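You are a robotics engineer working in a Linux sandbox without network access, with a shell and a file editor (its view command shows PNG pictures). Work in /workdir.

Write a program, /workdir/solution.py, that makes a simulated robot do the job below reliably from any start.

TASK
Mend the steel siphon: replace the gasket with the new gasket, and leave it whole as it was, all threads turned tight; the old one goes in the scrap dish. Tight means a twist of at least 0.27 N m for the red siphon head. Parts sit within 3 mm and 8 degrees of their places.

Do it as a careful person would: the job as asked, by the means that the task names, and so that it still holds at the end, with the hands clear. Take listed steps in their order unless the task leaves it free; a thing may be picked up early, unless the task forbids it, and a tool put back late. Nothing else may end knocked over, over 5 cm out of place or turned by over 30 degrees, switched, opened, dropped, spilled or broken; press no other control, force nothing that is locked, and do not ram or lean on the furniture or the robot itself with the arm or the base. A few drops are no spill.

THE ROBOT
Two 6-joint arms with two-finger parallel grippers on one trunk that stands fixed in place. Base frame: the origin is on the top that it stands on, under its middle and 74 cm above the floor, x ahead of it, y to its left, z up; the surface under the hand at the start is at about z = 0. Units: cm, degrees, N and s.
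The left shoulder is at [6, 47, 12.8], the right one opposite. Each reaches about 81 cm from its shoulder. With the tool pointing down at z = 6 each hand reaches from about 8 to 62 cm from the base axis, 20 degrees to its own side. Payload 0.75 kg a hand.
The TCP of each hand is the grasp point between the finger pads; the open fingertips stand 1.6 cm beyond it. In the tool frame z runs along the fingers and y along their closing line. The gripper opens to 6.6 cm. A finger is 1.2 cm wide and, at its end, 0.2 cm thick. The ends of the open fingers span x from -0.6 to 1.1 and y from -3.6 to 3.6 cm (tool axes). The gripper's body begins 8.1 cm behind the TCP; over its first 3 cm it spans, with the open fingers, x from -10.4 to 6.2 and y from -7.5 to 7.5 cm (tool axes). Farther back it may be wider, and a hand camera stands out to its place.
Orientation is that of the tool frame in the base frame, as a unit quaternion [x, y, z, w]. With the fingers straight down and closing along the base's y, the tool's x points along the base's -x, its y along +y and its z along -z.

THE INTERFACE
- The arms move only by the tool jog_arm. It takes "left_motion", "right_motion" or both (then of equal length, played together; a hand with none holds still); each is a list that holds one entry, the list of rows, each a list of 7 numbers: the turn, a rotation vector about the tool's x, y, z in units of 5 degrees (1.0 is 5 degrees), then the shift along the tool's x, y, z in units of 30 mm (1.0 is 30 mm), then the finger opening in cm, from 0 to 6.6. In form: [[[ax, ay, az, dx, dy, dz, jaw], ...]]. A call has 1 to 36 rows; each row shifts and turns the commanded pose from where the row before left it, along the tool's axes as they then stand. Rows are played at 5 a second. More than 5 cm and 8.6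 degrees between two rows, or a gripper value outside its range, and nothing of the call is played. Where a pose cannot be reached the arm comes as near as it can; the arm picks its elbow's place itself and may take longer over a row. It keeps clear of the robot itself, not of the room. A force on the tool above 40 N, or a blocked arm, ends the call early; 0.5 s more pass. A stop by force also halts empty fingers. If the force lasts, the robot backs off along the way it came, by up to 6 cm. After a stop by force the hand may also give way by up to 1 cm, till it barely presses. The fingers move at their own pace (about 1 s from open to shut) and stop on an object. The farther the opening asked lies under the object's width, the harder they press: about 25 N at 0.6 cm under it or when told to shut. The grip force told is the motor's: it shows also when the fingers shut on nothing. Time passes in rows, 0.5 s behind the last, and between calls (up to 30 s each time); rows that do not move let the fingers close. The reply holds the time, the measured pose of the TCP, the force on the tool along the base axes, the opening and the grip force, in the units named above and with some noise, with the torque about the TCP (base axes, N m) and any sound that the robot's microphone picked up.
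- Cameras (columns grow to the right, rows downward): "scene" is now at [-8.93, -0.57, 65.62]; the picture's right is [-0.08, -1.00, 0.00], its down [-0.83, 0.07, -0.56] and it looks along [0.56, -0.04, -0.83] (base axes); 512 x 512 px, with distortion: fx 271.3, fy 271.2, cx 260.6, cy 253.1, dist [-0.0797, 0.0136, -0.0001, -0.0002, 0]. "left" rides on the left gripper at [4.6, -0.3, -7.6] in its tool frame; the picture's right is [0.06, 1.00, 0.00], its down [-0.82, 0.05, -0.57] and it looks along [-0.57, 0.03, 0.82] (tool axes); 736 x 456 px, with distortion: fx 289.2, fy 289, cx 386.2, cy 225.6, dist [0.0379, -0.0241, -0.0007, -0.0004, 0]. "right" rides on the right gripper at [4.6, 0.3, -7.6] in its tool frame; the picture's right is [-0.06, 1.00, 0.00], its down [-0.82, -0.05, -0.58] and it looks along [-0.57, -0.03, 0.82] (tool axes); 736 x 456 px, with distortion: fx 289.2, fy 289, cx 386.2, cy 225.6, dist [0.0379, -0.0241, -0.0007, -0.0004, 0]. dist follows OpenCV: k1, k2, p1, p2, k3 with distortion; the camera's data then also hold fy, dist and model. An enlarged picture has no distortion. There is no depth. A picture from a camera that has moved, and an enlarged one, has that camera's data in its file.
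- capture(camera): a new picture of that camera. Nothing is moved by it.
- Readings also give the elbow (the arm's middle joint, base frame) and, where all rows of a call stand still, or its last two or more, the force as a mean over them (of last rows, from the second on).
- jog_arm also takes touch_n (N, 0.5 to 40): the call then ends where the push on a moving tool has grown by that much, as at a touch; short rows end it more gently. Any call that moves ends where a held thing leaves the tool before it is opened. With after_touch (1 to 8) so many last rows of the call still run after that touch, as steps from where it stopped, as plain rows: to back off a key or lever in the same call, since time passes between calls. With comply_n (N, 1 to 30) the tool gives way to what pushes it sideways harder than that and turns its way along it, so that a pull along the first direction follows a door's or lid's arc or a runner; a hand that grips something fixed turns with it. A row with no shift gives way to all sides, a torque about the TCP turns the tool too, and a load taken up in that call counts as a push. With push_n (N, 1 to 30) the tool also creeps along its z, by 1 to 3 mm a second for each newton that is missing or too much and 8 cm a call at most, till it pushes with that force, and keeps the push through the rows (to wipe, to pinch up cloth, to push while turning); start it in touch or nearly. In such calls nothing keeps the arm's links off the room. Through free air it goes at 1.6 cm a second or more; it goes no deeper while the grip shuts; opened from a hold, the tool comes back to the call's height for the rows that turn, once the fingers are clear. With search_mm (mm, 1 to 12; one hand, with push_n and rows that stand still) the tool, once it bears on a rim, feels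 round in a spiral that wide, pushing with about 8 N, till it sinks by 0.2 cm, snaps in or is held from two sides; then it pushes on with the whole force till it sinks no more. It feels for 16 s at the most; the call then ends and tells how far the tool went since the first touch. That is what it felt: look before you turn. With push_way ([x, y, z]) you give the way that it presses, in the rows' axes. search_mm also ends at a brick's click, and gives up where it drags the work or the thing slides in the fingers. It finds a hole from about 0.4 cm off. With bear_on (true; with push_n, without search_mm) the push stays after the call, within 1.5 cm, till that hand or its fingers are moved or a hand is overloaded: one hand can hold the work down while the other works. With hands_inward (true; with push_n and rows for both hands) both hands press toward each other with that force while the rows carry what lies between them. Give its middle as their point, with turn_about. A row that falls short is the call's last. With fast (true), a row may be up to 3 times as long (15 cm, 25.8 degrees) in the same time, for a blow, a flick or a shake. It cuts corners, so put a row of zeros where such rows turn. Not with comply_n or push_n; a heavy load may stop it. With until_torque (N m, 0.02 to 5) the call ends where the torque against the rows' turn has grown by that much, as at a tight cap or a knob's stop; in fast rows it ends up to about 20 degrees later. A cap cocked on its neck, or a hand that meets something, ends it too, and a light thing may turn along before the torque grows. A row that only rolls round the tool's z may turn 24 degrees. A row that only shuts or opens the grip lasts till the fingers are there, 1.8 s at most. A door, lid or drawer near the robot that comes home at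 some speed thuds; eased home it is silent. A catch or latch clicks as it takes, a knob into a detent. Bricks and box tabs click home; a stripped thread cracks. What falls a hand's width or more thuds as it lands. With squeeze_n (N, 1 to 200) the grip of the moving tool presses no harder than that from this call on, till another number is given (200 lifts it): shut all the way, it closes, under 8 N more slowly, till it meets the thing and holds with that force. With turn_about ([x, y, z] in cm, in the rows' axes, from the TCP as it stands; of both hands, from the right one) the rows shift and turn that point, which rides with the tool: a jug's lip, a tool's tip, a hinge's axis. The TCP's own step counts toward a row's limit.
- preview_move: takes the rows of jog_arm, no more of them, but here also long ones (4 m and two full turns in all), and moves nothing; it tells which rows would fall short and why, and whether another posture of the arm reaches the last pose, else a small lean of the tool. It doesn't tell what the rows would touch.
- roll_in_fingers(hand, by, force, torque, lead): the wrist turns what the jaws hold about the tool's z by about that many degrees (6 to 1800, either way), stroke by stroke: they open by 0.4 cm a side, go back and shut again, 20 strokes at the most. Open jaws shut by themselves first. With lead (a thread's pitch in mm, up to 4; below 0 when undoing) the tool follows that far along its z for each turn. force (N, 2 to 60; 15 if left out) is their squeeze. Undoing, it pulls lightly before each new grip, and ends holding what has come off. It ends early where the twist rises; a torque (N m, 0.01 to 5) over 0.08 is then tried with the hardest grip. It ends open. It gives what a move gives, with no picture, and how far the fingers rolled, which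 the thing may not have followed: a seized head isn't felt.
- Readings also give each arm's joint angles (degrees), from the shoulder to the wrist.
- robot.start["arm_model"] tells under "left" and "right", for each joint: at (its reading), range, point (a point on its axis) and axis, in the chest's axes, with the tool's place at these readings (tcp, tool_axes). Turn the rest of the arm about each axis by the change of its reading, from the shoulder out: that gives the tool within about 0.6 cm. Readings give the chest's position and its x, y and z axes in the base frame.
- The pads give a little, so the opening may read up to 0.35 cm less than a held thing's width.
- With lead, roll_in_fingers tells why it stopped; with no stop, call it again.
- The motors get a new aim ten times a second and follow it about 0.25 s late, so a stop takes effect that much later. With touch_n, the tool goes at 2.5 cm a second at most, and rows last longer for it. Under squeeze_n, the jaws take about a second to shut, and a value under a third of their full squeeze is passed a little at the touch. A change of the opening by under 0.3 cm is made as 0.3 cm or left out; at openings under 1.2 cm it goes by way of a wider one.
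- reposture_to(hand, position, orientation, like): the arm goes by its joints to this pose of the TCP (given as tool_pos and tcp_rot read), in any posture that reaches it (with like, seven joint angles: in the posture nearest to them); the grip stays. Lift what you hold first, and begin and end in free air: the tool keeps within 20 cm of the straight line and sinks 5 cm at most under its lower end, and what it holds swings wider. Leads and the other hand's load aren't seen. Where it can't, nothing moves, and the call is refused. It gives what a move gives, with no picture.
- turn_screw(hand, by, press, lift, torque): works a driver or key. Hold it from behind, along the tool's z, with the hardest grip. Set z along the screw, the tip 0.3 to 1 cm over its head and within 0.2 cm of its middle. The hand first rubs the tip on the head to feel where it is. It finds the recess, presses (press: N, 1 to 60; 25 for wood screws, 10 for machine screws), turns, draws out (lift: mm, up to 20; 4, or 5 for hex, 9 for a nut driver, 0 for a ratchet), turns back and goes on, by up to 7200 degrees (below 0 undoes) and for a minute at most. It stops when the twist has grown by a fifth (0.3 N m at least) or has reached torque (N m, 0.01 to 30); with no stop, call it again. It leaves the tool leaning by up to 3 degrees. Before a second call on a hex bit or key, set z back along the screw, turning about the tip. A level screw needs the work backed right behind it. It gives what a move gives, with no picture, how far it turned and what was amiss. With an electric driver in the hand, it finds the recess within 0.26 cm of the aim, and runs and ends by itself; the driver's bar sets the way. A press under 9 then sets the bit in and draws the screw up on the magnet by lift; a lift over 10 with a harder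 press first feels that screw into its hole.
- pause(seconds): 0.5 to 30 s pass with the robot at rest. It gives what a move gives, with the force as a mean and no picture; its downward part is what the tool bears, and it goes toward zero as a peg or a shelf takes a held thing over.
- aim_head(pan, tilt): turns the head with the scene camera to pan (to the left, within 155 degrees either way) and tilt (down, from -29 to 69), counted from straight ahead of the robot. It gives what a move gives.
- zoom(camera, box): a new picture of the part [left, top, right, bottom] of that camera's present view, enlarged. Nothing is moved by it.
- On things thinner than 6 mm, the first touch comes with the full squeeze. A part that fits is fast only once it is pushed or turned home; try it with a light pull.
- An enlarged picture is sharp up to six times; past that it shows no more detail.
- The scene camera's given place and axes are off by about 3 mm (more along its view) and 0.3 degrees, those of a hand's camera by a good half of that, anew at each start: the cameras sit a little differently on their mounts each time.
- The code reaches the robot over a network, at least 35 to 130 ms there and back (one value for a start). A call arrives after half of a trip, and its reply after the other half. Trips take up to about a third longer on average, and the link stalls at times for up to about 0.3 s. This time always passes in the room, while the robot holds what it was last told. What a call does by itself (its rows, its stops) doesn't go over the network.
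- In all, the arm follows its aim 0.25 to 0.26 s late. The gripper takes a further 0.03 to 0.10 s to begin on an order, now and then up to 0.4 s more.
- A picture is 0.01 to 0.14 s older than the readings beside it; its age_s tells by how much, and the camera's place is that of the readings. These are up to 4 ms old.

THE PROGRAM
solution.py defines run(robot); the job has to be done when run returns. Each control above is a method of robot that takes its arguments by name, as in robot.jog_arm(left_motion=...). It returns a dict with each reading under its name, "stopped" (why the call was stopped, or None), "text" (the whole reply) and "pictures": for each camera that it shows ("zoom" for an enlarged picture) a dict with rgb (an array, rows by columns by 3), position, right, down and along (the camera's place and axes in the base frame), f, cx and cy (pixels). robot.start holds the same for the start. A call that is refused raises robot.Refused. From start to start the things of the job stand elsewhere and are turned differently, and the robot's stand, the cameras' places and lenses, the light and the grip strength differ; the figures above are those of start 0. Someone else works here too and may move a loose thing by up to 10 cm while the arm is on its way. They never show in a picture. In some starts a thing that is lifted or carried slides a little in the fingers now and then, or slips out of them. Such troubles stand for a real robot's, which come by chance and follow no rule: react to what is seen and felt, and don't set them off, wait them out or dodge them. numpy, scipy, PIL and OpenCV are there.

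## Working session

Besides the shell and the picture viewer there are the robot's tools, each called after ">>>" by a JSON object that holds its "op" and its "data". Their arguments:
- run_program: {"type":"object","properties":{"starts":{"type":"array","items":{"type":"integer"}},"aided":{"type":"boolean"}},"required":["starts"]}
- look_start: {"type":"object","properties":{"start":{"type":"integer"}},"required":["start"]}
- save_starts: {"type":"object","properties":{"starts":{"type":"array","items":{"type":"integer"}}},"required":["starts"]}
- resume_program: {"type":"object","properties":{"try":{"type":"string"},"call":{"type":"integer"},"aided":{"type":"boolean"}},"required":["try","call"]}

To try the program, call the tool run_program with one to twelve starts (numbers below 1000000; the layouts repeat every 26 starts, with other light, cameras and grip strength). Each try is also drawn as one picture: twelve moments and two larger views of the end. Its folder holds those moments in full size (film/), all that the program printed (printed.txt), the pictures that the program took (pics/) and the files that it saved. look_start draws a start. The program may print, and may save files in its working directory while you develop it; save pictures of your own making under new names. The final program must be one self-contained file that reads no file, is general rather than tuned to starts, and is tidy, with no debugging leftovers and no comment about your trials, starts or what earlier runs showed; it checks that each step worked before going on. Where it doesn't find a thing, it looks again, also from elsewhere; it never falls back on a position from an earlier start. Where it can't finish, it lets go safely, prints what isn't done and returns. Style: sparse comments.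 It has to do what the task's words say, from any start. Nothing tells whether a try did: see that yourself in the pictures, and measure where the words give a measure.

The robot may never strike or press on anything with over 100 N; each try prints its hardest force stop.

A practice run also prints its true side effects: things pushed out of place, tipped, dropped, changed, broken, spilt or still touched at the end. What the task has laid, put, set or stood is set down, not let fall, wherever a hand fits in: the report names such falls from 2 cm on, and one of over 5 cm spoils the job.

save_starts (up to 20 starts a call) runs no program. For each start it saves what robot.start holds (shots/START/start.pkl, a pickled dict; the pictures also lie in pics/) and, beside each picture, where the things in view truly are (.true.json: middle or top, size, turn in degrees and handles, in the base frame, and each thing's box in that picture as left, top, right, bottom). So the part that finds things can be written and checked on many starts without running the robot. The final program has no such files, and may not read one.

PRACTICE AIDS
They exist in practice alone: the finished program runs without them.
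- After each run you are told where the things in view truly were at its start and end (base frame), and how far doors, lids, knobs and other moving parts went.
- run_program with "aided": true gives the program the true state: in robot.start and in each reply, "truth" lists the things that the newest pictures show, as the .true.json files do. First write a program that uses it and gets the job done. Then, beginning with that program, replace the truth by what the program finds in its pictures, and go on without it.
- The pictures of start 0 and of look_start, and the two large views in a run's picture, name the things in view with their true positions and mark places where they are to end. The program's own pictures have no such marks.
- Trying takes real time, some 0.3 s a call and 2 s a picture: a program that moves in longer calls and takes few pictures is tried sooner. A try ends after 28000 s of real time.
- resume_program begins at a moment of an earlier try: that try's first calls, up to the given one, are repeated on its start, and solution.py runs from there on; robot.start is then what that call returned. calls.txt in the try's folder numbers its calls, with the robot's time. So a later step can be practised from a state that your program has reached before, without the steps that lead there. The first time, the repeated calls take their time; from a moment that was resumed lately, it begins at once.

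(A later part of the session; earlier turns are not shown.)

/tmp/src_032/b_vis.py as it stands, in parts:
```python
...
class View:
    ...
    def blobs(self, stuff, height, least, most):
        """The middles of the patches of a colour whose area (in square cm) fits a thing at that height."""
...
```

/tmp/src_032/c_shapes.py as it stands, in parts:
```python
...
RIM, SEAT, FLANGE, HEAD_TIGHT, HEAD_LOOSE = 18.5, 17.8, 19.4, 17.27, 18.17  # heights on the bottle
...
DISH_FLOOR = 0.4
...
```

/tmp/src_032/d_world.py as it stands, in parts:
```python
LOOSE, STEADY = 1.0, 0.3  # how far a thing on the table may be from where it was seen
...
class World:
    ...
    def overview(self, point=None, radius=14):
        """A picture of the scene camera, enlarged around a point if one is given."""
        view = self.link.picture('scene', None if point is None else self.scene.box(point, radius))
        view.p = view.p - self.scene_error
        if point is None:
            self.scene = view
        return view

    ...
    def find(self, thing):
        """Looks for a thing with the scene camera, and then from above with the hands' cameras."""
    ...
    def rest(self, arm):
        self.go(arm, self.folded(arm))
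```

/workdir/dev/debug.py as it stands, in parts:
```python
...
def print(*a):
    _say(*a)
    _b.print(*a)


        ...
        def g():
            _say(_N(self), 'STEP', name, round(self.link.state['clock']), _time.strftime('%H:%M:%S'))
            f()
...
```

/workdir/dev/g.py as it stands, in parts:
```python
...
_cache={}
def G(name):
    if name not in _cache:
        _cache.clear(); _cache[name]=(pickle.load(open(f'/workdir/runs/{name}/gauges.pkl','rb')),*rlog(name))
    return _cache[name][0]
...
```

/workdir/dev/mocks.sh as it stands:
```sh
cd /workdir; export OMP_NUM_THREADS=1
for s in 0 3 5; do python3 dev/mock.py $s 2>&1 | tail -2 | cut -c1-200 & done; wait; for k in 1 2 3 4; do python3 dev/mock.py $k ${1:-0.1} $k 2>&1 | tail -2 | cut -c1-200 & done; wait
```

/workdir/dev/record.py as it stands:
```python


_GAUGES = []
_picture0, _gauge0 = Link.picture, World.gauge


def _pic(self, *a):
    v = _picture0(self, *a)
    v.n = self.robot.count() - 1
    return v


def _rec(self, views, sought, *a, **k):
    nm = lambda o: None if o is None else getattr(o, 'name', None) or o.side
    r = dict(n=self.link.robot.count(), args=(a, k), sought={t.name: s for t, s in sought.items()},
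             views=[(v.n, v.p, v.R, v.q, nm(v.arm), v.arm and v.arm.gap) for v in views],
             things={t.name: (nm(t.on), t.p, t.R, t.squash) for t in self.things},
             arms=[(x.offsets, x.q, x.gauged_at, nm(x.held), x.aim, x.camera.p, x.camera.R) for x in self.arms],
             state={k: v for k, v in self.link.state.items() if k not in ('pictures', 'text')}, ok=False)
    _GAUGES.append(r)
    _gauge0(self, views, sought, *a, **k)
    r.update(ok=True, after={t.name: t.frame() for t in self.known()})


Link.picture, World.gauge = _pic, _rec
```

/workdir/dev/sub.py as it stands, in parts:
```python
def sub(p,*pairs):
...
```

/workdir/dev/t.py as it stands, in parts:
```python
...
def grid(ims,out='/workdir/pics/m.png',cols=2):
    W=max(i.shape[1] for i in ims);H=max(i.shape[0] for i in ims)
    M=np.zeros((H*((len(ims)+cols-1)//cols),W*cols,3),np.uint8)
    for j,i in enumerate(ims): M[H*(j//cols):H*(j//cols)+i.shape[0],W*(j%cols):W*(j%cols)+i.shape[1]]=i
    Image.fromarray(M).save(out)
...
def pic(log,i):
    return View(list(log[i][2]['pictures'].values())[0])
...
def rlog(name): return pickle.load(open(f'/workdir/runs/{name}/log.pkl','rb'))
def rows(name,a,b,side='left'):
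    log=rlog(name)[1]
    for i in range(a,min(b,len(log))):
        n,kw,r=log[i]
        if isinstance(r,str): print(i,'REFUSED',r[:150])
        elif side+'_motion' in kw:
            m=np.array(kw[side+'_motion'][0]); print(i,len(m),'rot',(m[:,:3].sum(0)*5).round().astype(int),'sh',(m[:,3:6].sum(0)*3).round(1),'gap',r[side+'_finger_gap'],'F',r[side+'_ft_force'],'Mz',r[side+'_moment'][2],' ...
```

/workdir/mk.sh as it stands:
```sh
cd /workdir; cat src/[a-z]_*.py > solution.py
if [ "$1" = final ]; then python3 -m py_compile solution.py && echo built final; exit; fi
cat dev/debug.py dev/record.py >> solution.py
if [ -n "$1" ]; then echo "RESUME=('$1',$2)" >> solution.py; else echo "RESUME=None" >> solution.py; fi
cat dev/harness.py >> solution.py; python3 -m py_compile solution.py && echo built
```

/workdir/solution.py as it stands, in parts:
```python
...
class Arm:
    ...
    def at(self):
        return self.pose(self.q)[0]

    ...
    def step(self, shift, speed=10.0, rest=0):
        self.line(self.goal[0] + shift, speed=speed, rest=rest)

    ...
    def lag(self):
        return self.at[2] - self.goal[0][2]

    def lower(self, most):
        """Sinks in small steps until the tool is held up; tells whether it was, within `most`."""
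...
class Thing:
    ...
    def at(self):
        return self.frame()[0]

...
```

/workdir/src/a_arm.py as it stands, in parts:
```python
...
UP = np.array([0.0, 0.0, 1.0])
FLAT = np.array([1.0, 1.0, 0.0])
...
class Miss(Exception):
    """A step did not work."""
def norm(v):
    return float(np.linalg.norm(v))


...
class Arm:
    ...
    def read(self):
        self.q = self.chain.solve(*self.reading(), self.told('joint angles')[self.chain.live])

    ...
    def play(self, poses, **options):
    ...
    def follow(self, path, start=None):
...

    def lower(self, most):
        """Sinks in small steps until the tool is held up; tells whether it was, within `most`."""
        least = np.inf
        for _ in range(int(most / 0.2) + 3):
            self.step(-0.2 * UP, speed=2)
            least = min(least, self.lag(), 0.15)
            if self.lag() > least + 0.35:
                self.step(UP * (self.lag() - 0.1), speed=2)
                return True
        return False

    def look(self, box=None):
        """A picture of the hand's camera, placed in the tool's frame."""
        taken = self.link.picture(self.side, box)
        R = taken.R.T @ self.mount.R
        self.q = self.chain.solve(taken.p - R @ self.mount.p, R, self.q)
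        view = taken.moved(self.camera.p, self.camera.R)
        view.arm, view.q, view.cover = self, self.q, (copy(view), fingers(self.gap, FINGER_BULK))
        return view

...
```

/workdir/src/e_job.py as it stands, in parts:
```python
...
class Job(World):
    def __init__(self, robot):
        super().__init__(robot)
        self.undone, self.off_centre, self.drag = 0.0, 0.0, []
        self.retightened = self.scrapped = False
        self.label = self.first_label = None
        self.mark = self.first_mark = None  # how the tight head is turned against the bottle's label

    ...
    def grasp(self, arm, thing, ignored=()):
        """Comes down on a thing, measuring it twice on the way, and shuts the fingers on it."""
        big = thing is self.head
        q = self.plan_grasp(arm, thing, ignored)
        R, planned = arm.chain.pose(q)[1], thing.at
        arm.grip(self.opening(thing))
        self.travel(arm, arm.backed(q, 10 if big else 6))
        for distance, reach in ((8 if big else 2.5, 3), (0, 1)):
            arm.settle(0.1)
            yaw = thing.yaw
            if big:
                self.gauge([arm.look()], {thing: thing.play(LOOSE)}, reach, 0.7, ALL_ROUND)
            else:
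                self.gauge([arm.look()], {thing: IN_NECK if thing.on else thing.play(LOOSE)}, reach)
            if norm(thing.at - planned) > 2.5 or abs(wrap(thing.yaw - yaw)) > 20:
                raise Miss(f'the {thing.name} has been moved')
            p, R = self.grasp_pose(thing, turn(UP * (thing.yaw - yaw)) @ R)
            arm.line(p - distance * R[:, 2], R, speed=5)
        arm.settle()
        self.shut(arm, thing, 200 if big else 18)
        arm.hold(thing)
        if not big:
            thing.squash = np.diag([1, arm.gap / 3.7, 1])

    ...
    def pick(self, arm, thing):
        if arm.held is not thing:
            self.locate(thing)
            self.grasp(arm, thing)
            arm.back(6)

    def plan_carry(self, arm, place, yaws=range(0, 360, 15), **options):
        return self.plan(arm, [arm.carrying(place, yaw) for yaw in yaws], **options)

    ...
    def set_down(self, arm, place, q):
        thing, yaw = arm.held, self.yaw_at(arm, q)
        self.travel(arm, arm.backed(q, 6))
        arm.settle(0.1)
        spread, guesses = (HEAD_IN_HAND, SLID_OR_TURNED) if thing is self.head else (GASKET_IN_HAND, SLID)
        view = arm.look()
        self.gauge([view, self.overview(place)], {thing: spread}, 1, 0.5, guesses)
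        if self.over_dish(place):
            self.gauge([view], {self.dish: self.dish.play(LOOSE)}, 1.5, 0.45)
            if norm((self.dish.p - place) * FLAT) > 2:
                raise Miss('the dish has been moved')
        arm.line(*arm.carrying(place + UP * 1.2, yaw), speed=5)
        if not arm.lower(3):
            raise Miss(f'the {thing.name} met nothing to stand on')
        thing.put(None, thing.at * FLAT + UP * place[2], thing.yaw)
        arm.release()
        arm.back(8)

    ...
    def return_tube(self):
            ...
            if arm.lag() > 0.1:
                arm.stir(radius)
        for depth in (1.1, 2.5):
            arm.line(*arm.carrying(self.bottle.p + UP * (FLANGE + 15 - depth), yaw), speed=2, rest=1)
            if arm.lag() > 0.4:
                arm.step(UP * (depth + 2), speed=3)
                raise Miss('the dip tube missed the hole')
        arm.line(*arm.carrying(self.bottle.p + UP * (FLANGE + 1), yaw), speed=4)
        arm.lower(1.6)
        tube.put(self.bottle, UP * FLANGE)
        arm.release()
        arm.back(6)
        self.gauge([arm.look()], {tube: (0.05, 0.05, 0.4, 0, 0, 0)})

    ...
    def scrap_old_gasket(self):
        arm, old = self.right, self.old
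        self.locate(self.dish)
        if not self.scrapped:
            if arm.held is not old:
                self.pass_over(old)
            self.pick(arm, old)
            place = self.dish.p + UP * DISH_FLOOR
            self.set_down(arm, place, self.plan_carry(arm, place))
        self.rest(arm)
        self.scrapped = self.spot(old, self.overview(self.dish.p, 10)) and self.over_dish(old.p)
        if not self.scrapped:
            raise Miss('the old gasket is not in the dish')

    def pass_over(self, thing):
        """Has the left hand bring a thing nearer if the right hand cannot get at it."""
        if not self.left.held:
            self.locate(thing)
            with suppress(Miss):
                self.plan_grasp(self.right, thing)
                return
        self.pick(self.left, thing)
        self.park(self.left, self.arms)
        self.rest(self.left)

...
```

View /workdir/pics/m.png

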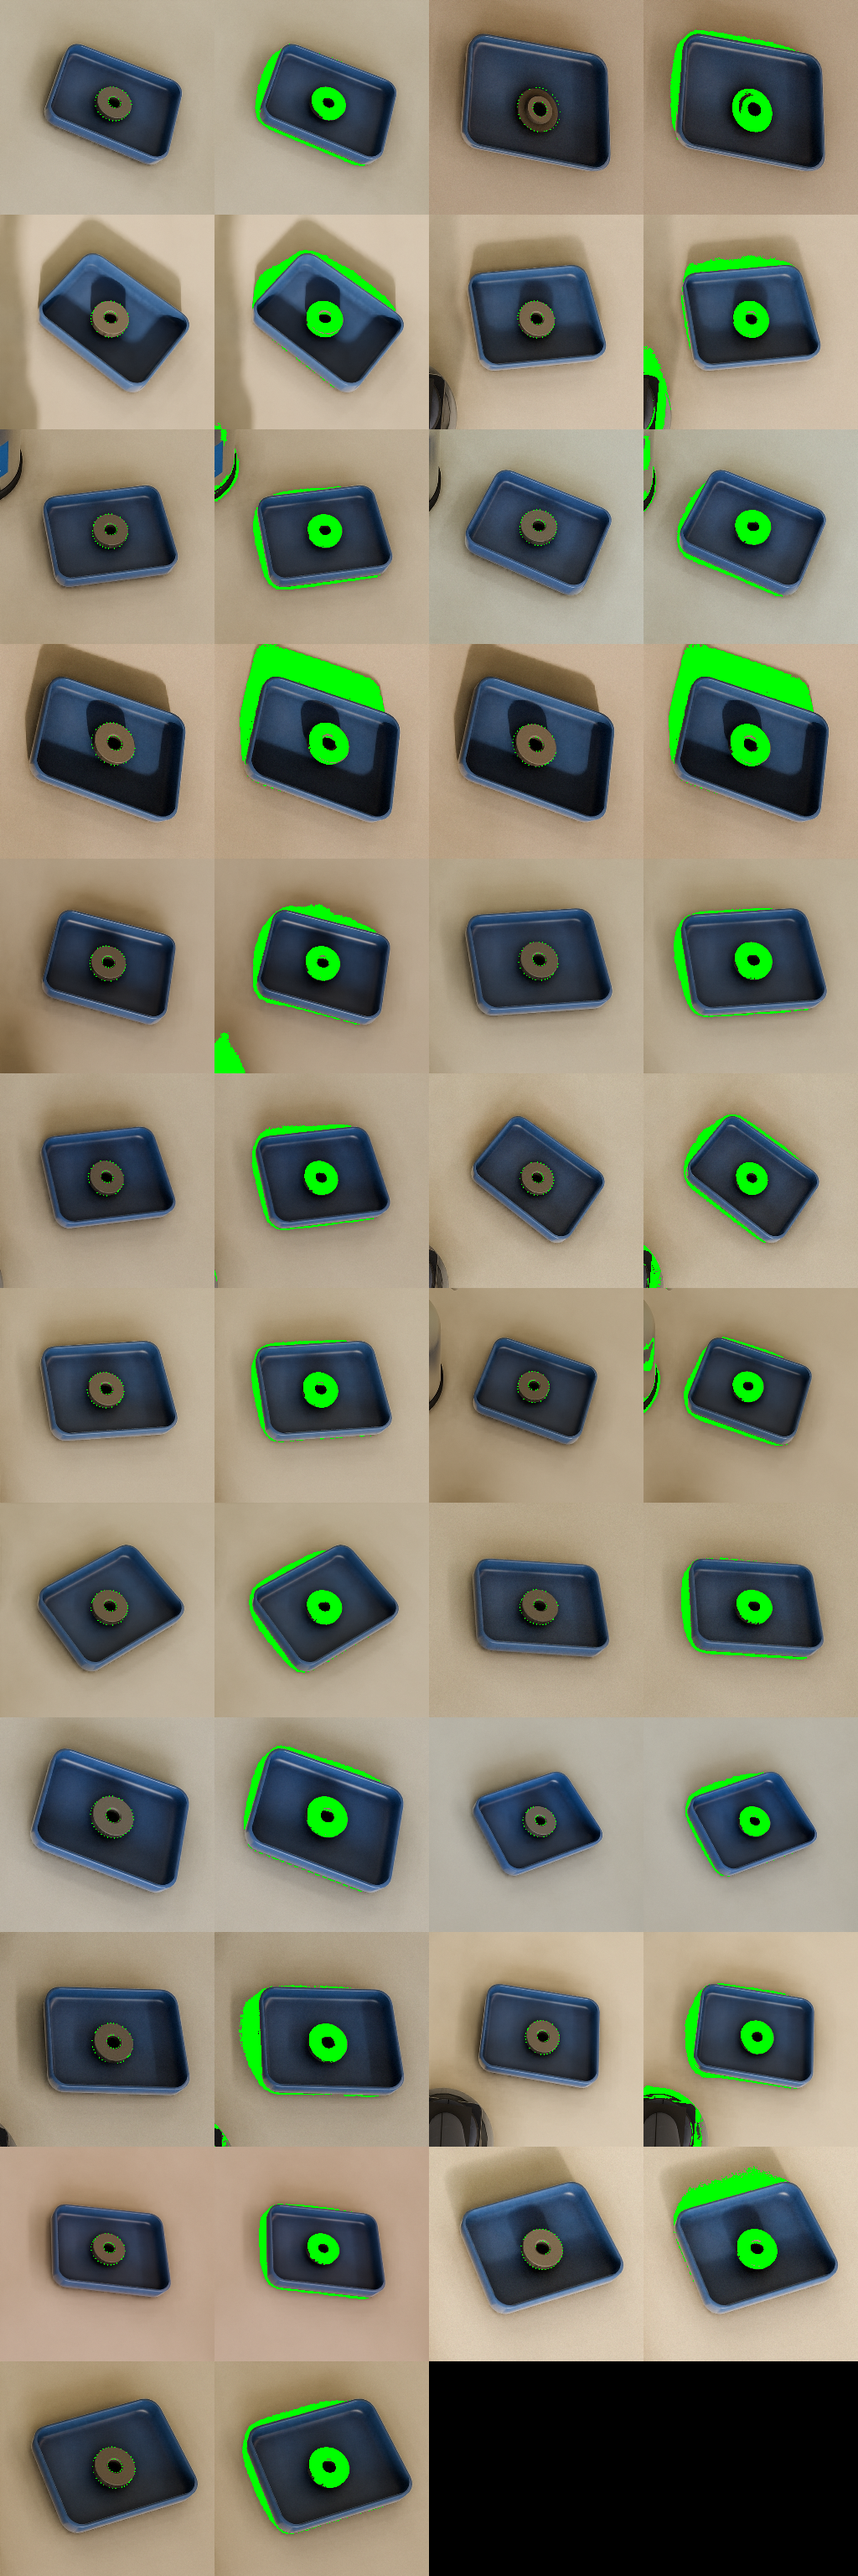

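```bash
cd /workdir; export OMP_NUM_THREADS=1; grep -A22 'STEP putting the old' runs/032_start32/debug.txt | cut -c1-200 | head -30; cat > /tmp/a.py <<'E'
exec(open('/workdir/dev/t.py').read())
rows('032_start32',640,672,'right')
E
python3 /tmp/a.py; ls runs/032_start32/g06*; grep -n 'While' runs/032_start32/debug.txt
```

```text
label 189 undone 3 624 STEP putting the old gasket in the dish 860 01:30:18
626 plan right [ 13.43 -17.77   2.35] [ 76.   4. 128.  -0.  48. -29.] tilt 0 0.4s
627 plan right [ 13.43 -17.77   2.35] [ 76.   4. 128.  -0.  48. -29.] tilt 0 0.4s
634 gauge 0.71 bottle[.30 .26 0 0 0 0] old[.21 -.71 0 0 0 0] right[.11 -.58 -.48 -.34 2.26 -1.59]
639 gauge 0.74 bottle[.05 .31 0 0 0 0] old[.04 .01 0 0 0 0] right[-.03 -.23 -.17 -.22 .69 .13]
645 shut old gasket 3.18 15.8 err [.05 0 .08] [.33 .09 .07]
646 plan right [ -0.62 -17.23   2.81] [102.   3. 127.   1.  49. -78.] tilt 1 0.1s
653 gauge* 0.59 bottle[0 0 0 0 0 0] right[-.06 .58 .44 .98 -1.34 .47] old[-.17 -.01 .13 -.36 -.23 0]
653 gauge 0.78 bottle[0 0 0 0 0 0] scrap[-.06 0 0 0 0 -.01] right[0 0 0 .14 -.04 0]
The gasket is replaced, the head is tight and the old gasket is in the dish.
640 1 rot [0 0 0] sh [-0.1  0.1 -0. ] gap 5.11 F [-0.5, -0.1, 13.6] Mz -0.01 p [13.37, -18.06, 1.61] 
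641 1 rot [0 0 0] sh [-0.   0.1  0.1] gap 5.11 F [1.6, -2.2, 13.3] Mz -0.03 p [13.36, -18.06, 1.61] 
642 1 rot [0 0 0] sh [-0.  0.  0.] gap 5.14 F [-0.3, -0.3, 12.8] Mz -0.24 p [13.36, -18.06, 1.61] 
643 1 rot [0 0 0] sh [-0.  0.  0.] gap 5.14 F [-0.3, 0.5, 12.7] Mz -0.21 p [13.36, -18.06, 1.61] 
644 2 rot [0 0 0] sh [0. 0. 0.] gap 3.18 F [2.6, -0.9, 8.7] Mz -0.02 p [13.66, -17.97, 1.6] 
645 5 rot [ 0 -2 -1] sh [-1.2 -0.  -6.8] gap 3.03 F [1.1, -0.3, -4.2] Mz 0.04 p [13.23, -17.9, 7.48] 
646 15 rot [-1  1 -3] sh [ -1.9   0.8 -22.1] gap 3.03 F [-2.9, -5.3, -5.6] Mz 0.0 p [13.17, -17.07, 29.95] 
647 14 rot [ -2   0 -75] sh [-11.8   8.6   1. ] gap 3.03 F [0.4, -6.3, -4.3] Mz -0.08 p [-1.42, -16.19, 29.89] 
648 14 rot [-1  1  3] sh [ 2.1  1.2 22.5] gap 3.03 F [0.2, 1.2, 2.4] Mz -0.06 p [-1.17, -16.89, 7.67] 
649 1 rot [2 0 0] sh [-0.1 -0.5 -0.9] gap 3.03 F [0.8, 0.7, -4.3] Mz -0.13 p [-1.22, -17.0, 7.73] 
650 1 rot [0 0 0] sh [-0.  -0.  -0.1] gap 3.03 F [0.3, -0.4, -4.4] Mz 0.05 p [-1.21, -16.85, 7.93] 
653 6 rot [-2 -1  0] sh [1.  0.6 5. ] gap 3.03 F [-2.2, 0.1, 3.2] Mz -0.04 p [-0.96, -17.03, 3.75] 
654 1 rot [0 0 0] sh [0.  0.  0.2] gap 3.03 F [-1.6, 0.0, 3.3] Mz -0.06 p [-0.94, -17.07, 3.51] 
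655 1 rot [0 0 0] sh [0.  0.  0.2] gap 3.03 F [-1.7, 0.4, 2.6] Mz -0.04 p [-0.93, -16.98, 3.23] 
656 1 rot [0 0 0] sh [0.  0.  0.2] gap 3.03 F [-1.2, -0.5, 2.2] Mz -0.06 p [-0.92, -17.04, 3.08] 
657 1 rot [0 0 0] sh [0.  0.  0.2] gap 3.03 F [-0.8, -0.6, 3.7] Mz -0.05 p [-0.93, -17.0, 2.89] 
658 1 rot [0 0 0] sh [0.  0.  0.2] gap 3.03 F [-0.7, 0.6, 2.8] Mz -0.04 p [-0.89, -17.08, 2.64] 
659 1 rot [0 0 0] sh [0.  0.  0.2] gap 3.03 F [-0.6, 0.6, 2.4] Mz 0.02 p [-0.91, -17.03, 2.47] 
660 1 rot [0 0 0] sh [0.  0.  0.2] gap 3.03 F [1.0, 0.6, 3.0] Mz 0.0 p [-0.88, -17.06, 2.32] 
661 1 rot [0 0 0] sh [0.  0.  0.2] gap 3.03 F [-1.8, 0.0, 2.9] Mz -0.05 p [-0.87, -17.03, 2.06] 
662 1 rot [0 0 0] sh [0.  0.  0.2] gap 3.03 F [-0.7, 0.5, 6.3] Mz -0.09 p [-0.89, -17.03, 1.98] 
663 1 rot [0 0 0] sh [0.  0.  0.2] gap 3.07 F [-1.0, -2.2, 14.4] Mz -0.06 p [-0.89, -17.03, 1.96] 
664 1 rot [0 0 0] sh [0.  0.  0.2] gap 3.07 F [0.4, -2.3, 18.6] Mz -0.07 p [-0.89, -17.02, 1.96] 
665 2 rot [2 0 0] sh [-0.2 -0.7 -1.1] gap 3.03 F [0.0, -2.9, -2.0] Mz -0.1 p [-0.88, -16.99, 2.04] 
666 2 rot [0 0 0] sh [0. 0. 0.] gap 6.59 F [-0.5, 0.1, -3.1] Mz -0.09 p [-0.88, -16.92, 2.06] 
667 7 rot [ 0  0 -1] sh [-0.4 -0.2 -8.1] gap 6.59 F [-0.8, 0.5, -3.4] Mz -0.01 p [-0.7, -16.99, 9.87] 
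668 14 rot [-1  0 -2] sh [ -2.   -0.5 -20.3] gap 6.59 F [0.8, -5.9, -4.9] Mz 0.01 p [-0.92, -16.74, 30.63] 
669 32 rot [  8   0 179] sh [ 35.1 -28.3  -6.3] gap 6.59 F [1.7, -0.5, 0.1] Mz 0.07 p [30.53, -46.48, 33.56] 
670 1 rot [0 0 0] sh [0. 0. 0.] gap 6.59 F [0.7, 1.4, 0.9] Mz 0.07 p [30.52, -46.52, 33.56] 
runs/032_start32/g0620.jpg
runs/032_start32/g0634.jpg
runs/032_start32/g0639.jpg
runs/032_start32/g0653.jpg
```

```bash
cd /workdir; export OMP_NUM_THREADS=1; cat > /tmp/a.py <<'E'
exec(open('/workdir/dev/t.py').read())
import re
txt=open('/workdir/runs/032_start32/debug.txt').read()
print(txt[txt.find('STEP taking the old'):txt.find('STEP putting the dip')][:2500])
ims=[np.array(Image.open(f'/workdir/runs/032_start32/{f}')) for f in ('g0634.jpg','g0639.jpg')]
im=np.array(Image.open('/workdir/runs/032_start32/g0653.jpg')); 
grid([i[:,150:620] for i in ims]+[im[:,150:620]],cols=3)
E
python3 /tmp/a.py | cut -c1-200
```

```text
STEP taking the old gasket out 341 01:12:16
237 plan left [21.08 -0.   20.23] [72. 29. 54. -0. 98. -3.] tilt 0 0.1s
245 gauge 0.8 bottle[-.12 .09 0 0 0 0] left[-.33 .41 .20 .02 -.90 .39] old[.01 0 .07 0 0 0]
250 gauge 0.75 bottle[-.05 .04 0 0 0 0] left[-.05 .03 .02 .15 .03 .01] old[0 0 .04 0 0 0]
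253 shut old gasket 3.11 16.1 err [-.03 .01 .01] [.12 .04 .15]
w[-2 0.43] w[-2 0.62] w[2 1.08] 264 plan left [11.77 -9.22  2.65] [ 84.  50.  49.  -0.  81. -51.] tilt 0 0.1s
264 noplan right [12.33 -9.    2.35]
264 plan left [ 14.78 -13.41   2.66] [ 82.  56.  38.  -0.  78. -38.] tilt 8 0.1s
264 plan right [ 14.68 -13.59   2.35] [  75.   10.  119.   -0.   51. -120.] tilt 0 0.4s
273 gauge* 0.88 bottle[.06 -.15 0 0 0 0] left[0 0 0 0 0 0] old[-.06 0 -.05 -.02 7.34 0]
278 STEP fitting the new gasket 404 01:15:40
279 noplan left [11.42  0.89  2.21]
279 plan left [10.13  0.63  2.35] [ 87.  31.  85.  -5.  67. -56.] tilt 5 2.7s
288 gauge 0.81 bottle[.03 .04 0 0 0 0] new[.11 .11 0 0 0 0] left[.19 -.21 -.20 -.26 .18 -.74]
294 gauge 0.79 bottle[.01 -.01 0 0 0 0] new[.02 .02 0 0 0 0] left[.02 .01 .02 -.03 .08 -.14]
300 shut new gasket 3.0 15.3 err [-.01 .07 .07] [-.03 -.08 .06]
301 plan left [21.29 -0.03 21.91] [ 71.  35.  40.   2. 109.  27.] tilt 5 0.1s
310 gauge 0.87 bottle[.02 .08 0 0 0 0] left[.20 -.19 -.13 -.63 .17 .87] new[-.06 .02 -.02 -1.79 -2.47 0]
317 gauge 0.82 bottle[.10 0 0 0 0 0] left[.04 -.03 -.01 .26 .02 -.12] new[.09 .02 -.07 -1.47 3.41 0]
w[6 0.81] 326 plan left [21.14  0.1  20.5 ] [72. 29. 54. -0. 98. -3.] tilt 0 0.1s
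334 gauge 0.8 bottle[-.23 .04 0 0 0 0] left[-.03 .04 .02 -.06 -.12 -.05] new[-.03 0 .39 -.84 2.17 0]
351 gauge 0.85 bottle[-.02 -.05 0 0 0 0] left[0 .13 .10 .11 -.05 .09] new[-.02 0 .12 -.08 -1.36 0]
351 
```

View /workdir/pics/m.png

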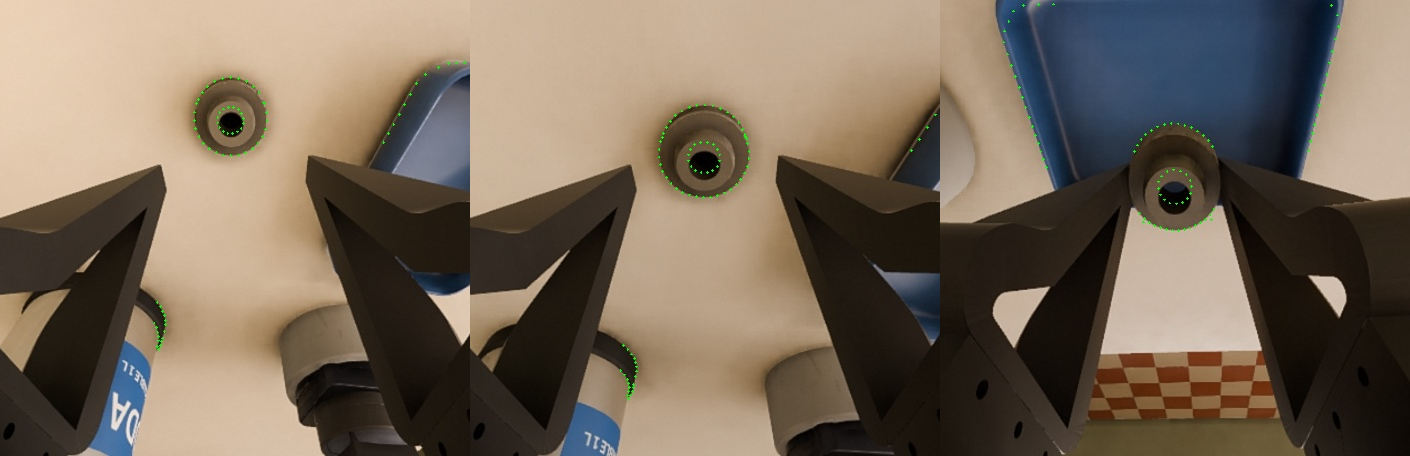

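```bash
cd /workdir; export OMP_NUM_THREADS=1; cat > /tmp/a.py <<'E'
exec(open('/workdir/dev/t.py').read())
rows('032_start32',264,280,'left')
st,log=rlog('032_start32')
for i in range(272,279): print(i,log[i][0],log[i][2]['text'][:260].replace('\n',' | '))
import re
# number of lower steps in each gasket set-down
for d in sorted(glob.glob('/workdir/runs/03[12]_*')):
    st,log=rlog(d.split('/')[-1]); out=[]
    for side in ('left','right'):
        run=0
        for i,(n,kw,r) in enumerate(log):
            m=kw.get(side+'_motion')
            small=m and len(m[0])==1 and 0.1<np.array(m[0])[0,5]*3<0.45 and m[0][0][6]==0
            if m and m[0][0][6]>5 and i>2:
                pm=log[i-1][1].get(side+'_motion')
                if pm and pm[0][0][6]==0 and log[i-1][2][side+'_tool_pos'][2]<9:
                    k=i-2
                    while log[k][0]=='jog_arm': k-=1
                    out.append(f'{side[0]}{i}:{i-k-3}steps z{log[i-1][2][side+"_tool_pos"][2]:.1f} gap{log[i-1][2][side+"_finger_gap"]:.1f}')
    print(d.split('/')[-1],*out,sep=' | ')
E
python3 /tmp/a.py | cut -c1-300
```

```text
264 3 rot [  0 -11   0] sh [ 0.1  0.4 -5.6] gap 3.11 F [-0.4, -1.9, -3.0] Mz -0.02 p [21.46, 0.78, 30.61] 
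265 10 rot [ -5 -24  45] sh [-12.7  -5.8   4.9] gap 3.11 F [-1.6, 7.0, -3.3] Mz 0.07 p [15.44, -12.03, 30.08] 
266 14 rot [16 21  1] sh [ 5.5 -5.9 19.8] gap 3.11 F [-1.4, 13.1, -1.9] Mz 0.0 p [15.26, -11.99, 8.31] 
267 1 rot [ 0 -1 -1] sh [ 0.2  0.3 -1.1] gap 3.11 F [1.8, -17.5, 1.3] Mz 0.0 p [15.21, -11.98, 8.27] 
268 1 rot [0 0 0] sh [ 0.1  0.1 -0.1] gap 3.11 F [0.7, -8.8, -0.9] Mz -0.04 p [15.38, -11.93, 8.25] 
269 1 rot [ 0 -1  0] sh [-0.1 -0.  -0.3] gap 3.11 F [2.0, -19.3, 0.4] Mz -0.07 p [15.27, -12.0, 8.24] 
270 1 rot [0 0 0] sh [ 0.   0.2 -0.1] gap 3.11 F [0.0, -4.8, -2.9] Mz -0.01 p [15.38, -11.97, 8.27] 
273 7 rot [ 5 -2  1] sh [-0.2  0.   6. ] gap 3.11 F [-3.1, 13.5, 0.2] Mz 0.13 p [15.66, -12.75, 4.1] 
274 1 rot [1 1 0] sh [ 0.3 -0.2  0.6] gap 3.11 F [-0.7, -1.5, 3.6] Mz 0.07 p [15.7, -12.85, 3.77] 
275 2 rot [-1 -1  0] sh [-0.5  0.4 -2. ] gap 3.11 F [-1.9, 8.7, -3.0] Mz 0.12 p [15.71, -12.9, 4.57] 
276 2 rot [0 0 0] sh [0. 0. 0.] gap 6.59 F [2.5, -12.1, 0.1] Mz 0.07 p [15.73, -12.98, 4.6] 
277 7 rot [-2 -3  0] sh [ 0.2  0.4 -8.4] gap 6.59 F [0.0, -1.3, -3.4] Mz 0.01 p [16.05, -11.64, 11.93] 
279 2 rot [0 0 0] sh [0. 0. 0.] gap 5.18 F [3.0, -17.6, 0.5] Mz 0.14 p [16.15, -11.79, 12.4] 
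272 zoom 4.72 times; it has an f, cx and cy of its own
273 jog_arm clock: 398.3 | left_tool_pos: [15.66, -12.75, 4.1] | left_tcp_rot: [0.859, 0.508, -0.034, 0.047] | left_ft_force: [-3.1, 13.5, 0.2] | left_moment: [0.12, -0.05, 0.13] | left_finger_gap: 3.11 | left_gripper_force: 15.7 | left_joint angles: [80.3, 56.6, 0.0, 34.1, 1.7, 82.9, 
274 jog_arm clock: 399.1 | left_tool_pos: [15.7, -12.85, 3.77] | left_tcp_rot: [0.86, 0.508, -0.034, 0.046] | left_ft_force: [-0.7, -1.5, 3.6] | left_moment: [0.12, 0.01, 0.07] | left_finger_gap: 3.11 | left_gripper_force: 16.1 | left_joint angles: [80.2, 57.1, 0.0, 33.8, 1.7, 82.8, -3
275 jog_arm clock: 400.1 | left_tool_pos: [15.71, -12.9, 4.57] | left_tcp_rot: [0.86, 0.508, -0.034, 0.047] | left_ft_force: [-1.9, 8.7, -3.0] | left_moment: [-0.02, -0.01, 0.12] | left_finger_gap: 3.11 | left_gripper_force: 15.4 | left_joint angles: [80.2, 57.3, 0.0, 31.9, 1.7, 84.5, 
276 jog_arm clock: 401.7 | left_tool_pos: [15.73, -12.98, 4.6] | left_tcp_rot: [0.859, 0.508, -0.035, 0.049] | left_ft_force: [2.5, -12.1, 0.1] | left_mean force: [0.98, -8.12, -0.27] | left_moment: [0.1, 0.01, 0.07] | left_finger_gap: 6.59 | left_gripper_force: 0.1 | left_joint angles: 
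277 jog_arm clock: 403.7 | left_tool_pos: [16.05, -11.64, 11.93] | left_tcp_rot: [0.858, 0.507, -0.042, 0.067] | left_ft_force: [0.0, -1.3, -3.4] | left_moment: [-0.06, -0.1, 0.01] | left_finger_gap: 6.59 | left_gripper_force: 0.0 | left_joint angles: [79.6, 49.5, 0.0, 33.1, 1.8, 88.5,
278 capture taken
031_start14 | l194:8steps z2.6 gap5.2 | l277:7steps z2.9 gap3.0 | r644:9steps z2.6 gap3.0
031_start20 | l173:8steps z2.7 gap5.1 | l266:8steps z2.8 gap3.0 | r664:9steps z3.2 gap3.0
031_start22 | l187:7steps z2.6 gap5.1 | l276:7steps z2.6 gap3.0 | r675:9steps z2.9 gap3.1
031_start24 | l187:8steps z2.9 gap5.1 | l266:6steps z2.8 gap3.1 | r615:8steps z2.9 gap3.1
031_start25 | l190:8steps z2.5 gap5.1 | l280:9steps z2.6 gap3.0 | r655:8steps z2.9 gap3.1
031_start26 | l197:8steps z2.9 gap5.1 | l284:8steps z3.0 gap3.1 | r638:8steps z2.9 gap3.0
031_start27 | l189:9steps z2.8 gap5.2 | l275:9steps z3.4 gap3.1 | r723:9steps z2.8 gap3.1
031_start28 | l182:7steps z2.6 gap5.1 | l267:4steps z3.2 gap3.0 | r622:9steps z2.9 gap3.1
031_start29 | l181:7steps z3.0 gap5.1 | l266:6steps z2.8 gap3.0 | r623:9steps z2.8 gap3.1
031_start30 | l203:8steps z2.7 gap5.1 | l280:6steps z2.9 gap3.0
031_start31 | l190:9steps z2.9 gap5.1 | l267:6steps z2.9 gap3.0 | r628:10steps z3.4 gap3.1
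031_start5 | l175:9steps z3.0 gap5.1 | l260:8steps z3.0 gap3.0 | r622:10steps z2.9 gap3.1
032_start30 | l187:8steps z2.6 gap5.1 | l272:8steps z2.7 gap3.1 | r648:9steps z2.5 gap3.0
032_start32 | l204:7steps z2.5 gap5.1 | l276:1steps z4.6 gap3.1 | r666:11steps z2.0 gap3.0
032_start33 | l173:7steps z2.5 gap5.1 | l253:9steps z2.3 gap3.1 | r623:7steps z2.4 gap3.1
032_start34 | l189:7steps z2.8 gap5.1 | l271:8steps z2.9 gap3.1 | r628:7steps z2.8 gap3.1
032_start35 | l186:8steps z2.5 gap5.1 | l271:9steps z3.0 gap3.1 | r654:8steps z2.6 gap3.0
032_start36 | l176:7steps z2.5 gap5.1 | l272:6steps z2.1 gap3.1 | r619:7steps z2.8 gap3.0
032_start37 | l192:7steps z2.5 gap5.1 | l277:6steps z2.5 gap3.1 | r633:6steps z3.2 gap3.0
032_start38 | l189:8steps z2.8 gap5.1 | l270:9steps z3.2 gap3.0 | r664:8steps z2.3 gap3.0 | r712:8steps z2.8 gap3.0
032_start39 | l189:8steps z2.4 gap5.1 | l278:7steps z2.3 gap3.1 | r688:7steps z2.4 gap3.1
032_start40 | l191:8steps z2.7 gap5.1 | l270:3steps z3.0 gap3.0 | r631:7steps z2.5 gap3.0
032_start41 | l187:7steps z2.7 gap5.1 | l270:8steps z2.8 gap3.1 | r703:7steps z2.7 gap3.0
032_start42 | l178:9steps z2.7 gap5.1 | l271:9steps z2.7 gap3.1 | r653:8steps z3.1 gap3.1
```

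```bash
cd /workdir; export OMP_NUM_THREADS=1; cat > dev/touch.py <<'E'
"""believed height of the held thing at the end of each lower(), by replaying the run's own program"""
exec(open('/workdir/dev/t.py').read())
import io,contextlib
name=sys.argv[1]; d='/workdir/runs/'+name; text=open(d+'/solution.py').read().split('import time as _time')[0]
ns={}; exec(text,ns); st,log=rlog(name); out=[]
class Stop(BaseException): pass
class Rb:
    start=st; Refused=KeyError; n=0
    def __getattr__(s,nm):
        def call(**k):
            if s.n>=len(log) or log[s.n][0]!=nm: raise Stop
            s.n+=1; r=log[s.n-1][2]
            if isinstance(r,str): raise KeyError(r)
            return r
        return call
rb=Rb(); A=ns['Arm']; low,step=A.lower,A.step; tr=[]
def st2(self,*a,**k):
    step(self,*a,**k)
    if self.held: tr.append((self.held.at[2],self.lag()))
def lo(self,*a):
    tr.clear(); tr.append((self.held.at[2],self.lag())); r=low(self,*a)
    out.append(f'{self.held.name[:4]} {self.side[0]} z{tr[-2][0]:.2f} after {tr[-1][0]-tr[-2][0]:+.2f} lags '+' '.join(f'{l*100:.0f}' for z,l in tr[:-1])); return r
A.lower,A.step=lo,st2
with contextlib.suppress(Stop),contextlib.redirect_stdout(io.StringIO()): ns['run'](rb)
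for o in out: print(name[1:],o)
E
nproc; ls -d runs/032_* | xargs -n1 basename | timeout 570 xargs -P 4 -n1 python3 dev/touch.py | sort -k2,3
```

```text
1
32_start30 dip  r z19.46 after -0.01 lags 18 26 6 13 11 14 24 44
32_start32 dip  r z19.55 after +0.03 lags -7 5 -4 -16 -3 16 34
32_start33 dip  r z19.44 after -0.00 lags -2 11 -7 8 -12 5 22 42
32_start34 dip  r z19.37 after +0.00 lags 18 5 9 7 5 -2 17 37
32_start35 dip  r z19.50 after +0.11 lags 18 2 2 16 0 18 30 49
32_start36 dip  r z19.38 after -0.02 lags -1 9 -15 -20 -5 11 17
32_start37 dip  r z20.54 after -0.06 lags 17 35 53
32_start38 dip  r z20.51 after -0.12 lags 41 33 50
32_start39 dip  r z19.51 after -0.00 lags 12 20 16 25 18 23 30 50 70
32_start40 dip  r z19.50 after +0.00 lags 23 -3 -8 -5 -5 10 29
32_start41 dip  r z19.13 after +0.02 lags -21 -14 -19 -11 -11 -13 -5 13 32
32_start42 dip  r z19.50 after -0.06 lags 17 29 36 -8 -5 12 29
32_start30 head l z0.01 after -0.00 lags -3 -5 -11 -7 -11 -5 2 20 41
32_start32 head l z0.21 after +0.00 lags 16 11 13 18 5 6 22 41
32_start33 head l z0.25 after -0.00 lags 5 -3 3 3 7 7 26 45
32_start34 head l z0.15 after +0.01 lags -3 -8 -6 -6 -2 -2 16 35
32_start35 head l z-0.18 after +0.00 lags -10 -15 -8 -6 -12 -5 -4 3 22
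32_start36 head l z0.20 after +0.00 lags -5 -4 -0 -6 -5 3 20 39
32_start37 head l z0.19 after +0.01 lags 1 -1 1 0 0 1 20 38
32_start38 head l z0.01 after +0.05 lags -5 -3 -9 -7 6 1 6 25 41
32_start39 head l z-0.14 after +0.01 lags 6 -3 -9 -10 -9 -7 -4 8 26
32_start40 head l z0.03 after +0.01 lags -4 -6 -5 -4 -7 -7 5 23 43
32_start41 head l z-0.02 after +0.01 lags -13 -13 -16 -18 -18 -18 -2 17
32_start42 head l z-0.21 after +0.01 lags -10 -11 -10 -13 -11 -15 -8 5 20 39
32_start30 old  l z0.09 after +0.00 lags 15 6 13 12 7 0 17 32 49
32_start32 old  l z1.65 after +0.80 lags 78 65
32_start33 old  l z-0.08 after -0.01 lags 15 13 15 17 13 16 18 14 30 51
32_start34 old  l z-0.00 after +0.03 lags 9 20 10 3 5 5 8 25 40
32_start35 old  l z-0.42 after +0.00 lags -31 -24 -25 -25 -20 -15 -24 -15 -2 17
32_start36 old  l z-0.16 after -0.10 lags -5 -54 -63 -44 -56 -36 -16
32_start37 old  l z0.21 after -0.03 lags -34 -22 -19 -4 -1 1 20
32_start38 old  l z-0.13 after +0.36 lags -3 0 4 11 3 -5 2 7 27 47
32_start39 old  l z0.04 after -0.02 lags -3 -8 -4 -6 -12 -7 6 24
32_start40 old  l z0.31 after -0.32 lags -49 -69 -50 -29
32_start41 old  l z-0.20 after +0.00 lags 4 -3 -18 -9 -11 -10 -1 0 20
32_start42 old  l z-0.11 after +0.03 lags 11 6 5 8 8 5 9 9 29 49
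32_start30 old  r z0.26 after -0.01 lags -1 2 4 3 0 -1 -4 15 30 46
32_start32 old  r z-0.18 after +0.08 lags 2 -2 -10 -5 -4 -10 -7 -2 -8 4 22 42
32_start33 old  r z0.60 after -0.03 lags 2 -3 -4 -6 -7 4 23 40
32_start34 old  r z0.53 after +0.01 lags -4 -8 -9 -7 -12 -6 14 33
32_start35 old  r z0.36 after +0.01 lags -3 -3 -1 -1 -3 -1 -0 18 36
32_start36 old  r z0.55 after +0.00 lags -0 -7 -3 -7 -3 -1 15 35
32_start37 old  r z0.70 after +0.01 lags -14 -5 -5 -0 -8 11 30
32_start38 old  r z0.38 after -0.01 lags 7 6 1 -3 -3 -1 15 30 38
32_start38 old  r z0.52 after -0.00 lags 1 1 5 -3 -0 1 15 32 51
32_start39 old  r z0.52 after +0.20 lags -6 -3 5 2 -1 3 23 32
32_start40 old  r z0.55 after +0.03 lags 9 -1 6 5 3 7 15 35
32_start41 old  r z0.47 after +0.01 lags -7 -9 -11 -7 -9 -6 7 27
32_start42 old  r z0.49 after +0.13 lags 4 4 1 0 3 -1 9 28 48
```

```bash
cd /workdir; export OMP_NUM_THREADS=1
python3 - <<'E'
exec(open('dev/sub.py').read())
sub('src/a_arm.py',(("    def lower(self, most):","    def look(self, box=None):"),'''    def lower(self, height):
        """Sinks in small steps until the held thing stands, as it should at about that height; tells whether it does."""
        least = self.lag()
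        for _ in range(20):
            self.step(-0.2 * UP, speed=2)
            least, above = min(least, self.lag()), self.held.at[2] - height
            if self.lag() > least + (0.35 if above < 0.4 else 0.7):
                self.follow([self.q], start=self.q)
                return True
            if above < -1.5:
                break
        return False

'''))
sub('src/e_job.py',
("if not arm.lower(3):","if not arm.lower(place[2]):"),
("        arm.lower(1.6)\n","        arm.lower(FLANGE)\n"),
("else thing.play(LOOSE)}, reach)\n","else thing.play(LOOSE)}, reach, 0.45)\n"),
("""        self.undone, self.off_centre, self.drag = 0.0, 0.0, []
        self.retightened = self.scrapped = False
""","""        self.undone, self.off_centre, self.drag, self.retightened = 0.0, 0.0, [], False
"""),
(("        if not self.scrapped:\n            if arm.held is not old:","    def pass_over(self"),"""        if arm.held is not old:
            self.pass_over(old)
        self.pick(arm, old)
        place = self.dish.p + UP * DISH_FLOOR
        self.set_down(arm, place, self.plan_carry(arm, place))
        self.rest(arm)
        if all(norm((patch - place) * FLAT) > 2.5 for patch in self.overview(place, 10).blobs(*old.patch)):
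            raise Miss('the old gasket is not in the dish')

"""))
E
grep -n -A18 'def lower' src/a_arm.py | tail -8; grep -n -A16 'def scrap_old' src/e_job.py
cat > /tmp/a.py <<'E'
exec(open('/workdir/dev/g.py').read())
for d in sorted(glob.glob('/workdir/runs/03[12]_*')):
    name=d.split('/')[-1]
    recs=G(name); log=_cache[name][2]
    for r in [r for r in recs if 'scrap dish' in r['sought'] and r['ok']]:
        n=next((i for i in range(r['n'],len(log)) if log[i][0]=='zoom'),None)
        p=r['after']['scrap dish'][0]
        print(sorted(round(norm((b-p)*FLAT),1) for b in pic(log,n).blobs('grey',1.2,4,20)),end=' ')
E
python3 /tmp/a.py; echo; grep -B6 -A6 slipped runs/030_start5/debug.txt | cut -c1-180 | head -40
```

```text
373-        return False
374-
375-    def look(self, box=None):
376-        """A picture of the hand's camera, placed in the tool's frame."""
377-        taken = self.link.picture(self.side, box)
378-        R = taken.R.T @ self.mount.R
379-        self.q = self.chain.solve(taken.p - R @ self.mount.p, R, self.q)
380-        view = taken.moved(self.camera.p, self.camera.R)
482:    def scrap_old_gasket(self):
483-        arm, old = self.right, self.old
484-        self.locate(self.dish)
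485-        if arm.held is not old:
486-            self.pass_over(old)
487-        self.pick(arm, old)
488-        place = self.dish.p + UP * DISH_FLOOR
489-        self.set_down(arm, place, self.plan_carry(arm, place))
490-        self.rest(arm)
491-        if all(norm((patch - place) * FLAT) > 2.5 for patch in self.overview(place, 10).blobs(*old.patch)):
492-            raise Miss('the old gasket is not in the dish')
493-
494-    def pass_over(self, thing):
495-        """Has the left hand bring a thing nearer if the right hand cannot get at it."""
496-        if not self.left.held:
497-            self.locate(thing)
498-            with suppress(Miss):
[0.3, 7.0] [0.9, 5.2] [0.1, 5.0] [0.1, 5.5] [0.4, 5.1] [0.3, 5.0] [0.7, 6.8] [0.5, 6.1, 12.2] [0.3, 5.4] [0.3, 6.6] [0.4, 4.8] [0.7, 4.6] [0.4, 5.9] [0.1, 5.1] [0.7] [0.3, 6.0, 12.5] [0.5, 5.3] [0.6, 5.7] [0.3] [0.5] [0.3, 6.0, 6.3, 14.8] [0.3, 7.2] [0.4, 4.8] [0.5, 3.9] 
label -159 undone 2 561 STEP putting the old gasket in the dish 797 23:29:05
563 plan right [33.07  1.59  2.5 ] [61. 48. 54.  0. 78. 76.] tilt 0 0.7s
569 gauge 0.71 bottle[0 0 0 0 0 0] old[-.08 -.17 0 0 0 0] right[0 -.13 -.10 -.16 -.08 0]
571 gauge 0.82 bottle[0 0 0 0 0 0] old[.04 .03 0 0 0 0] right[0 -.04 -.04 -.08 -.06 0]
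577 shut old gasket 3.05 15.5 err [.02 -.07 -.17] [-.13 -.22 -.02]
579 plan right [ 16.52 -14.99   2.88] [ 72.   9. 120.  -0.  52.  42.] tilt 0 0.1s
While putting the old gasket in the dish: the old gasket slipped out of the right hand.
591 STEP putting the old gasket in the dish 845 23:29:59
602 plan right [ 16.41 -15.27   2.5 ] [ 72.   8. 121.   0.  50.  42.] tilt 0 0.4s
610 gauge 0.69 bottle[0 0 0 0 0 0] old[.10 .39 0 0 0 0] right[.10 -.06 -.05 -.28 .36 .13]
612 gaugeFAIL 0.47 bottle[0 0 0 0 0 0] old[-.05 .03 0 0 0 0] right[0 0 0 -.03 .02 .01]
While putting the old gasket in the dish: the old gasket did not show as expected.
621 STEP putting the old gasket in the dish 891 23:30:50
```

```bash
cd /workdir; bash dev/mocks.sh; ./mk.sh
```

```text
           ^^^^^^^^^^^^^^^^^^^^^^
AssertionError: (1, 'capture', 'reposture_to')
           ^^^^^^^^^^^^^^^^^^^^^^
AssertionError: (1, 'capture', 'reposture_to')
           ^^^^^^^^^^^^^^^^^^^^^^
AssertionError: (1, 'capture', 'reposture_to')
           ^^^^^^^^^^^^^^^^^^^^^^
AssertionError: (1, 'capture', 'reposture_to')
           ^^^^^^^^^^^^^^^^^^^^^^
AssertionError: (1, 'capture', 'reposture_to')
           ^^^^^^^^^^^^^^^^^^^^^^
AssertionError: (1, 'capture', 'reposture_to')
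           ^^^^^^^^^^^^^^^^^^^^^^
AssertionError: (1, 'capture', 'reposture_to')
built
```

```bash
cd /workdir; bash dev/mocks.sh
```

```text
Not done: putting the old gasket in the dish.
clock 829 jogs 473
Not done: putting the old gasket in the dish.
clock 824 jogs 474
Not done: putting the old gasket in the dish.
clock 827 jogs 473
Not done: taking the head off, lifting the dip tube out, taking the old gasket out, fitting the new gasket, putting the dip tube back, putting the head on, tightening the head, putting the old gasket 
clock 310 jogs 161
Not done: putting the old gasket in the dish.
clock 951 jogs 529
Not done: putting the old gasket in the dish.
clock 922 jogs 523
Not done: finding the parts, taking the head off, lifting the dip tube out, taking the old gasket out, fitting the new gasket, putting the dip tube back, putting the head on, tightening the head, putt
clock 238 jogs 163
```

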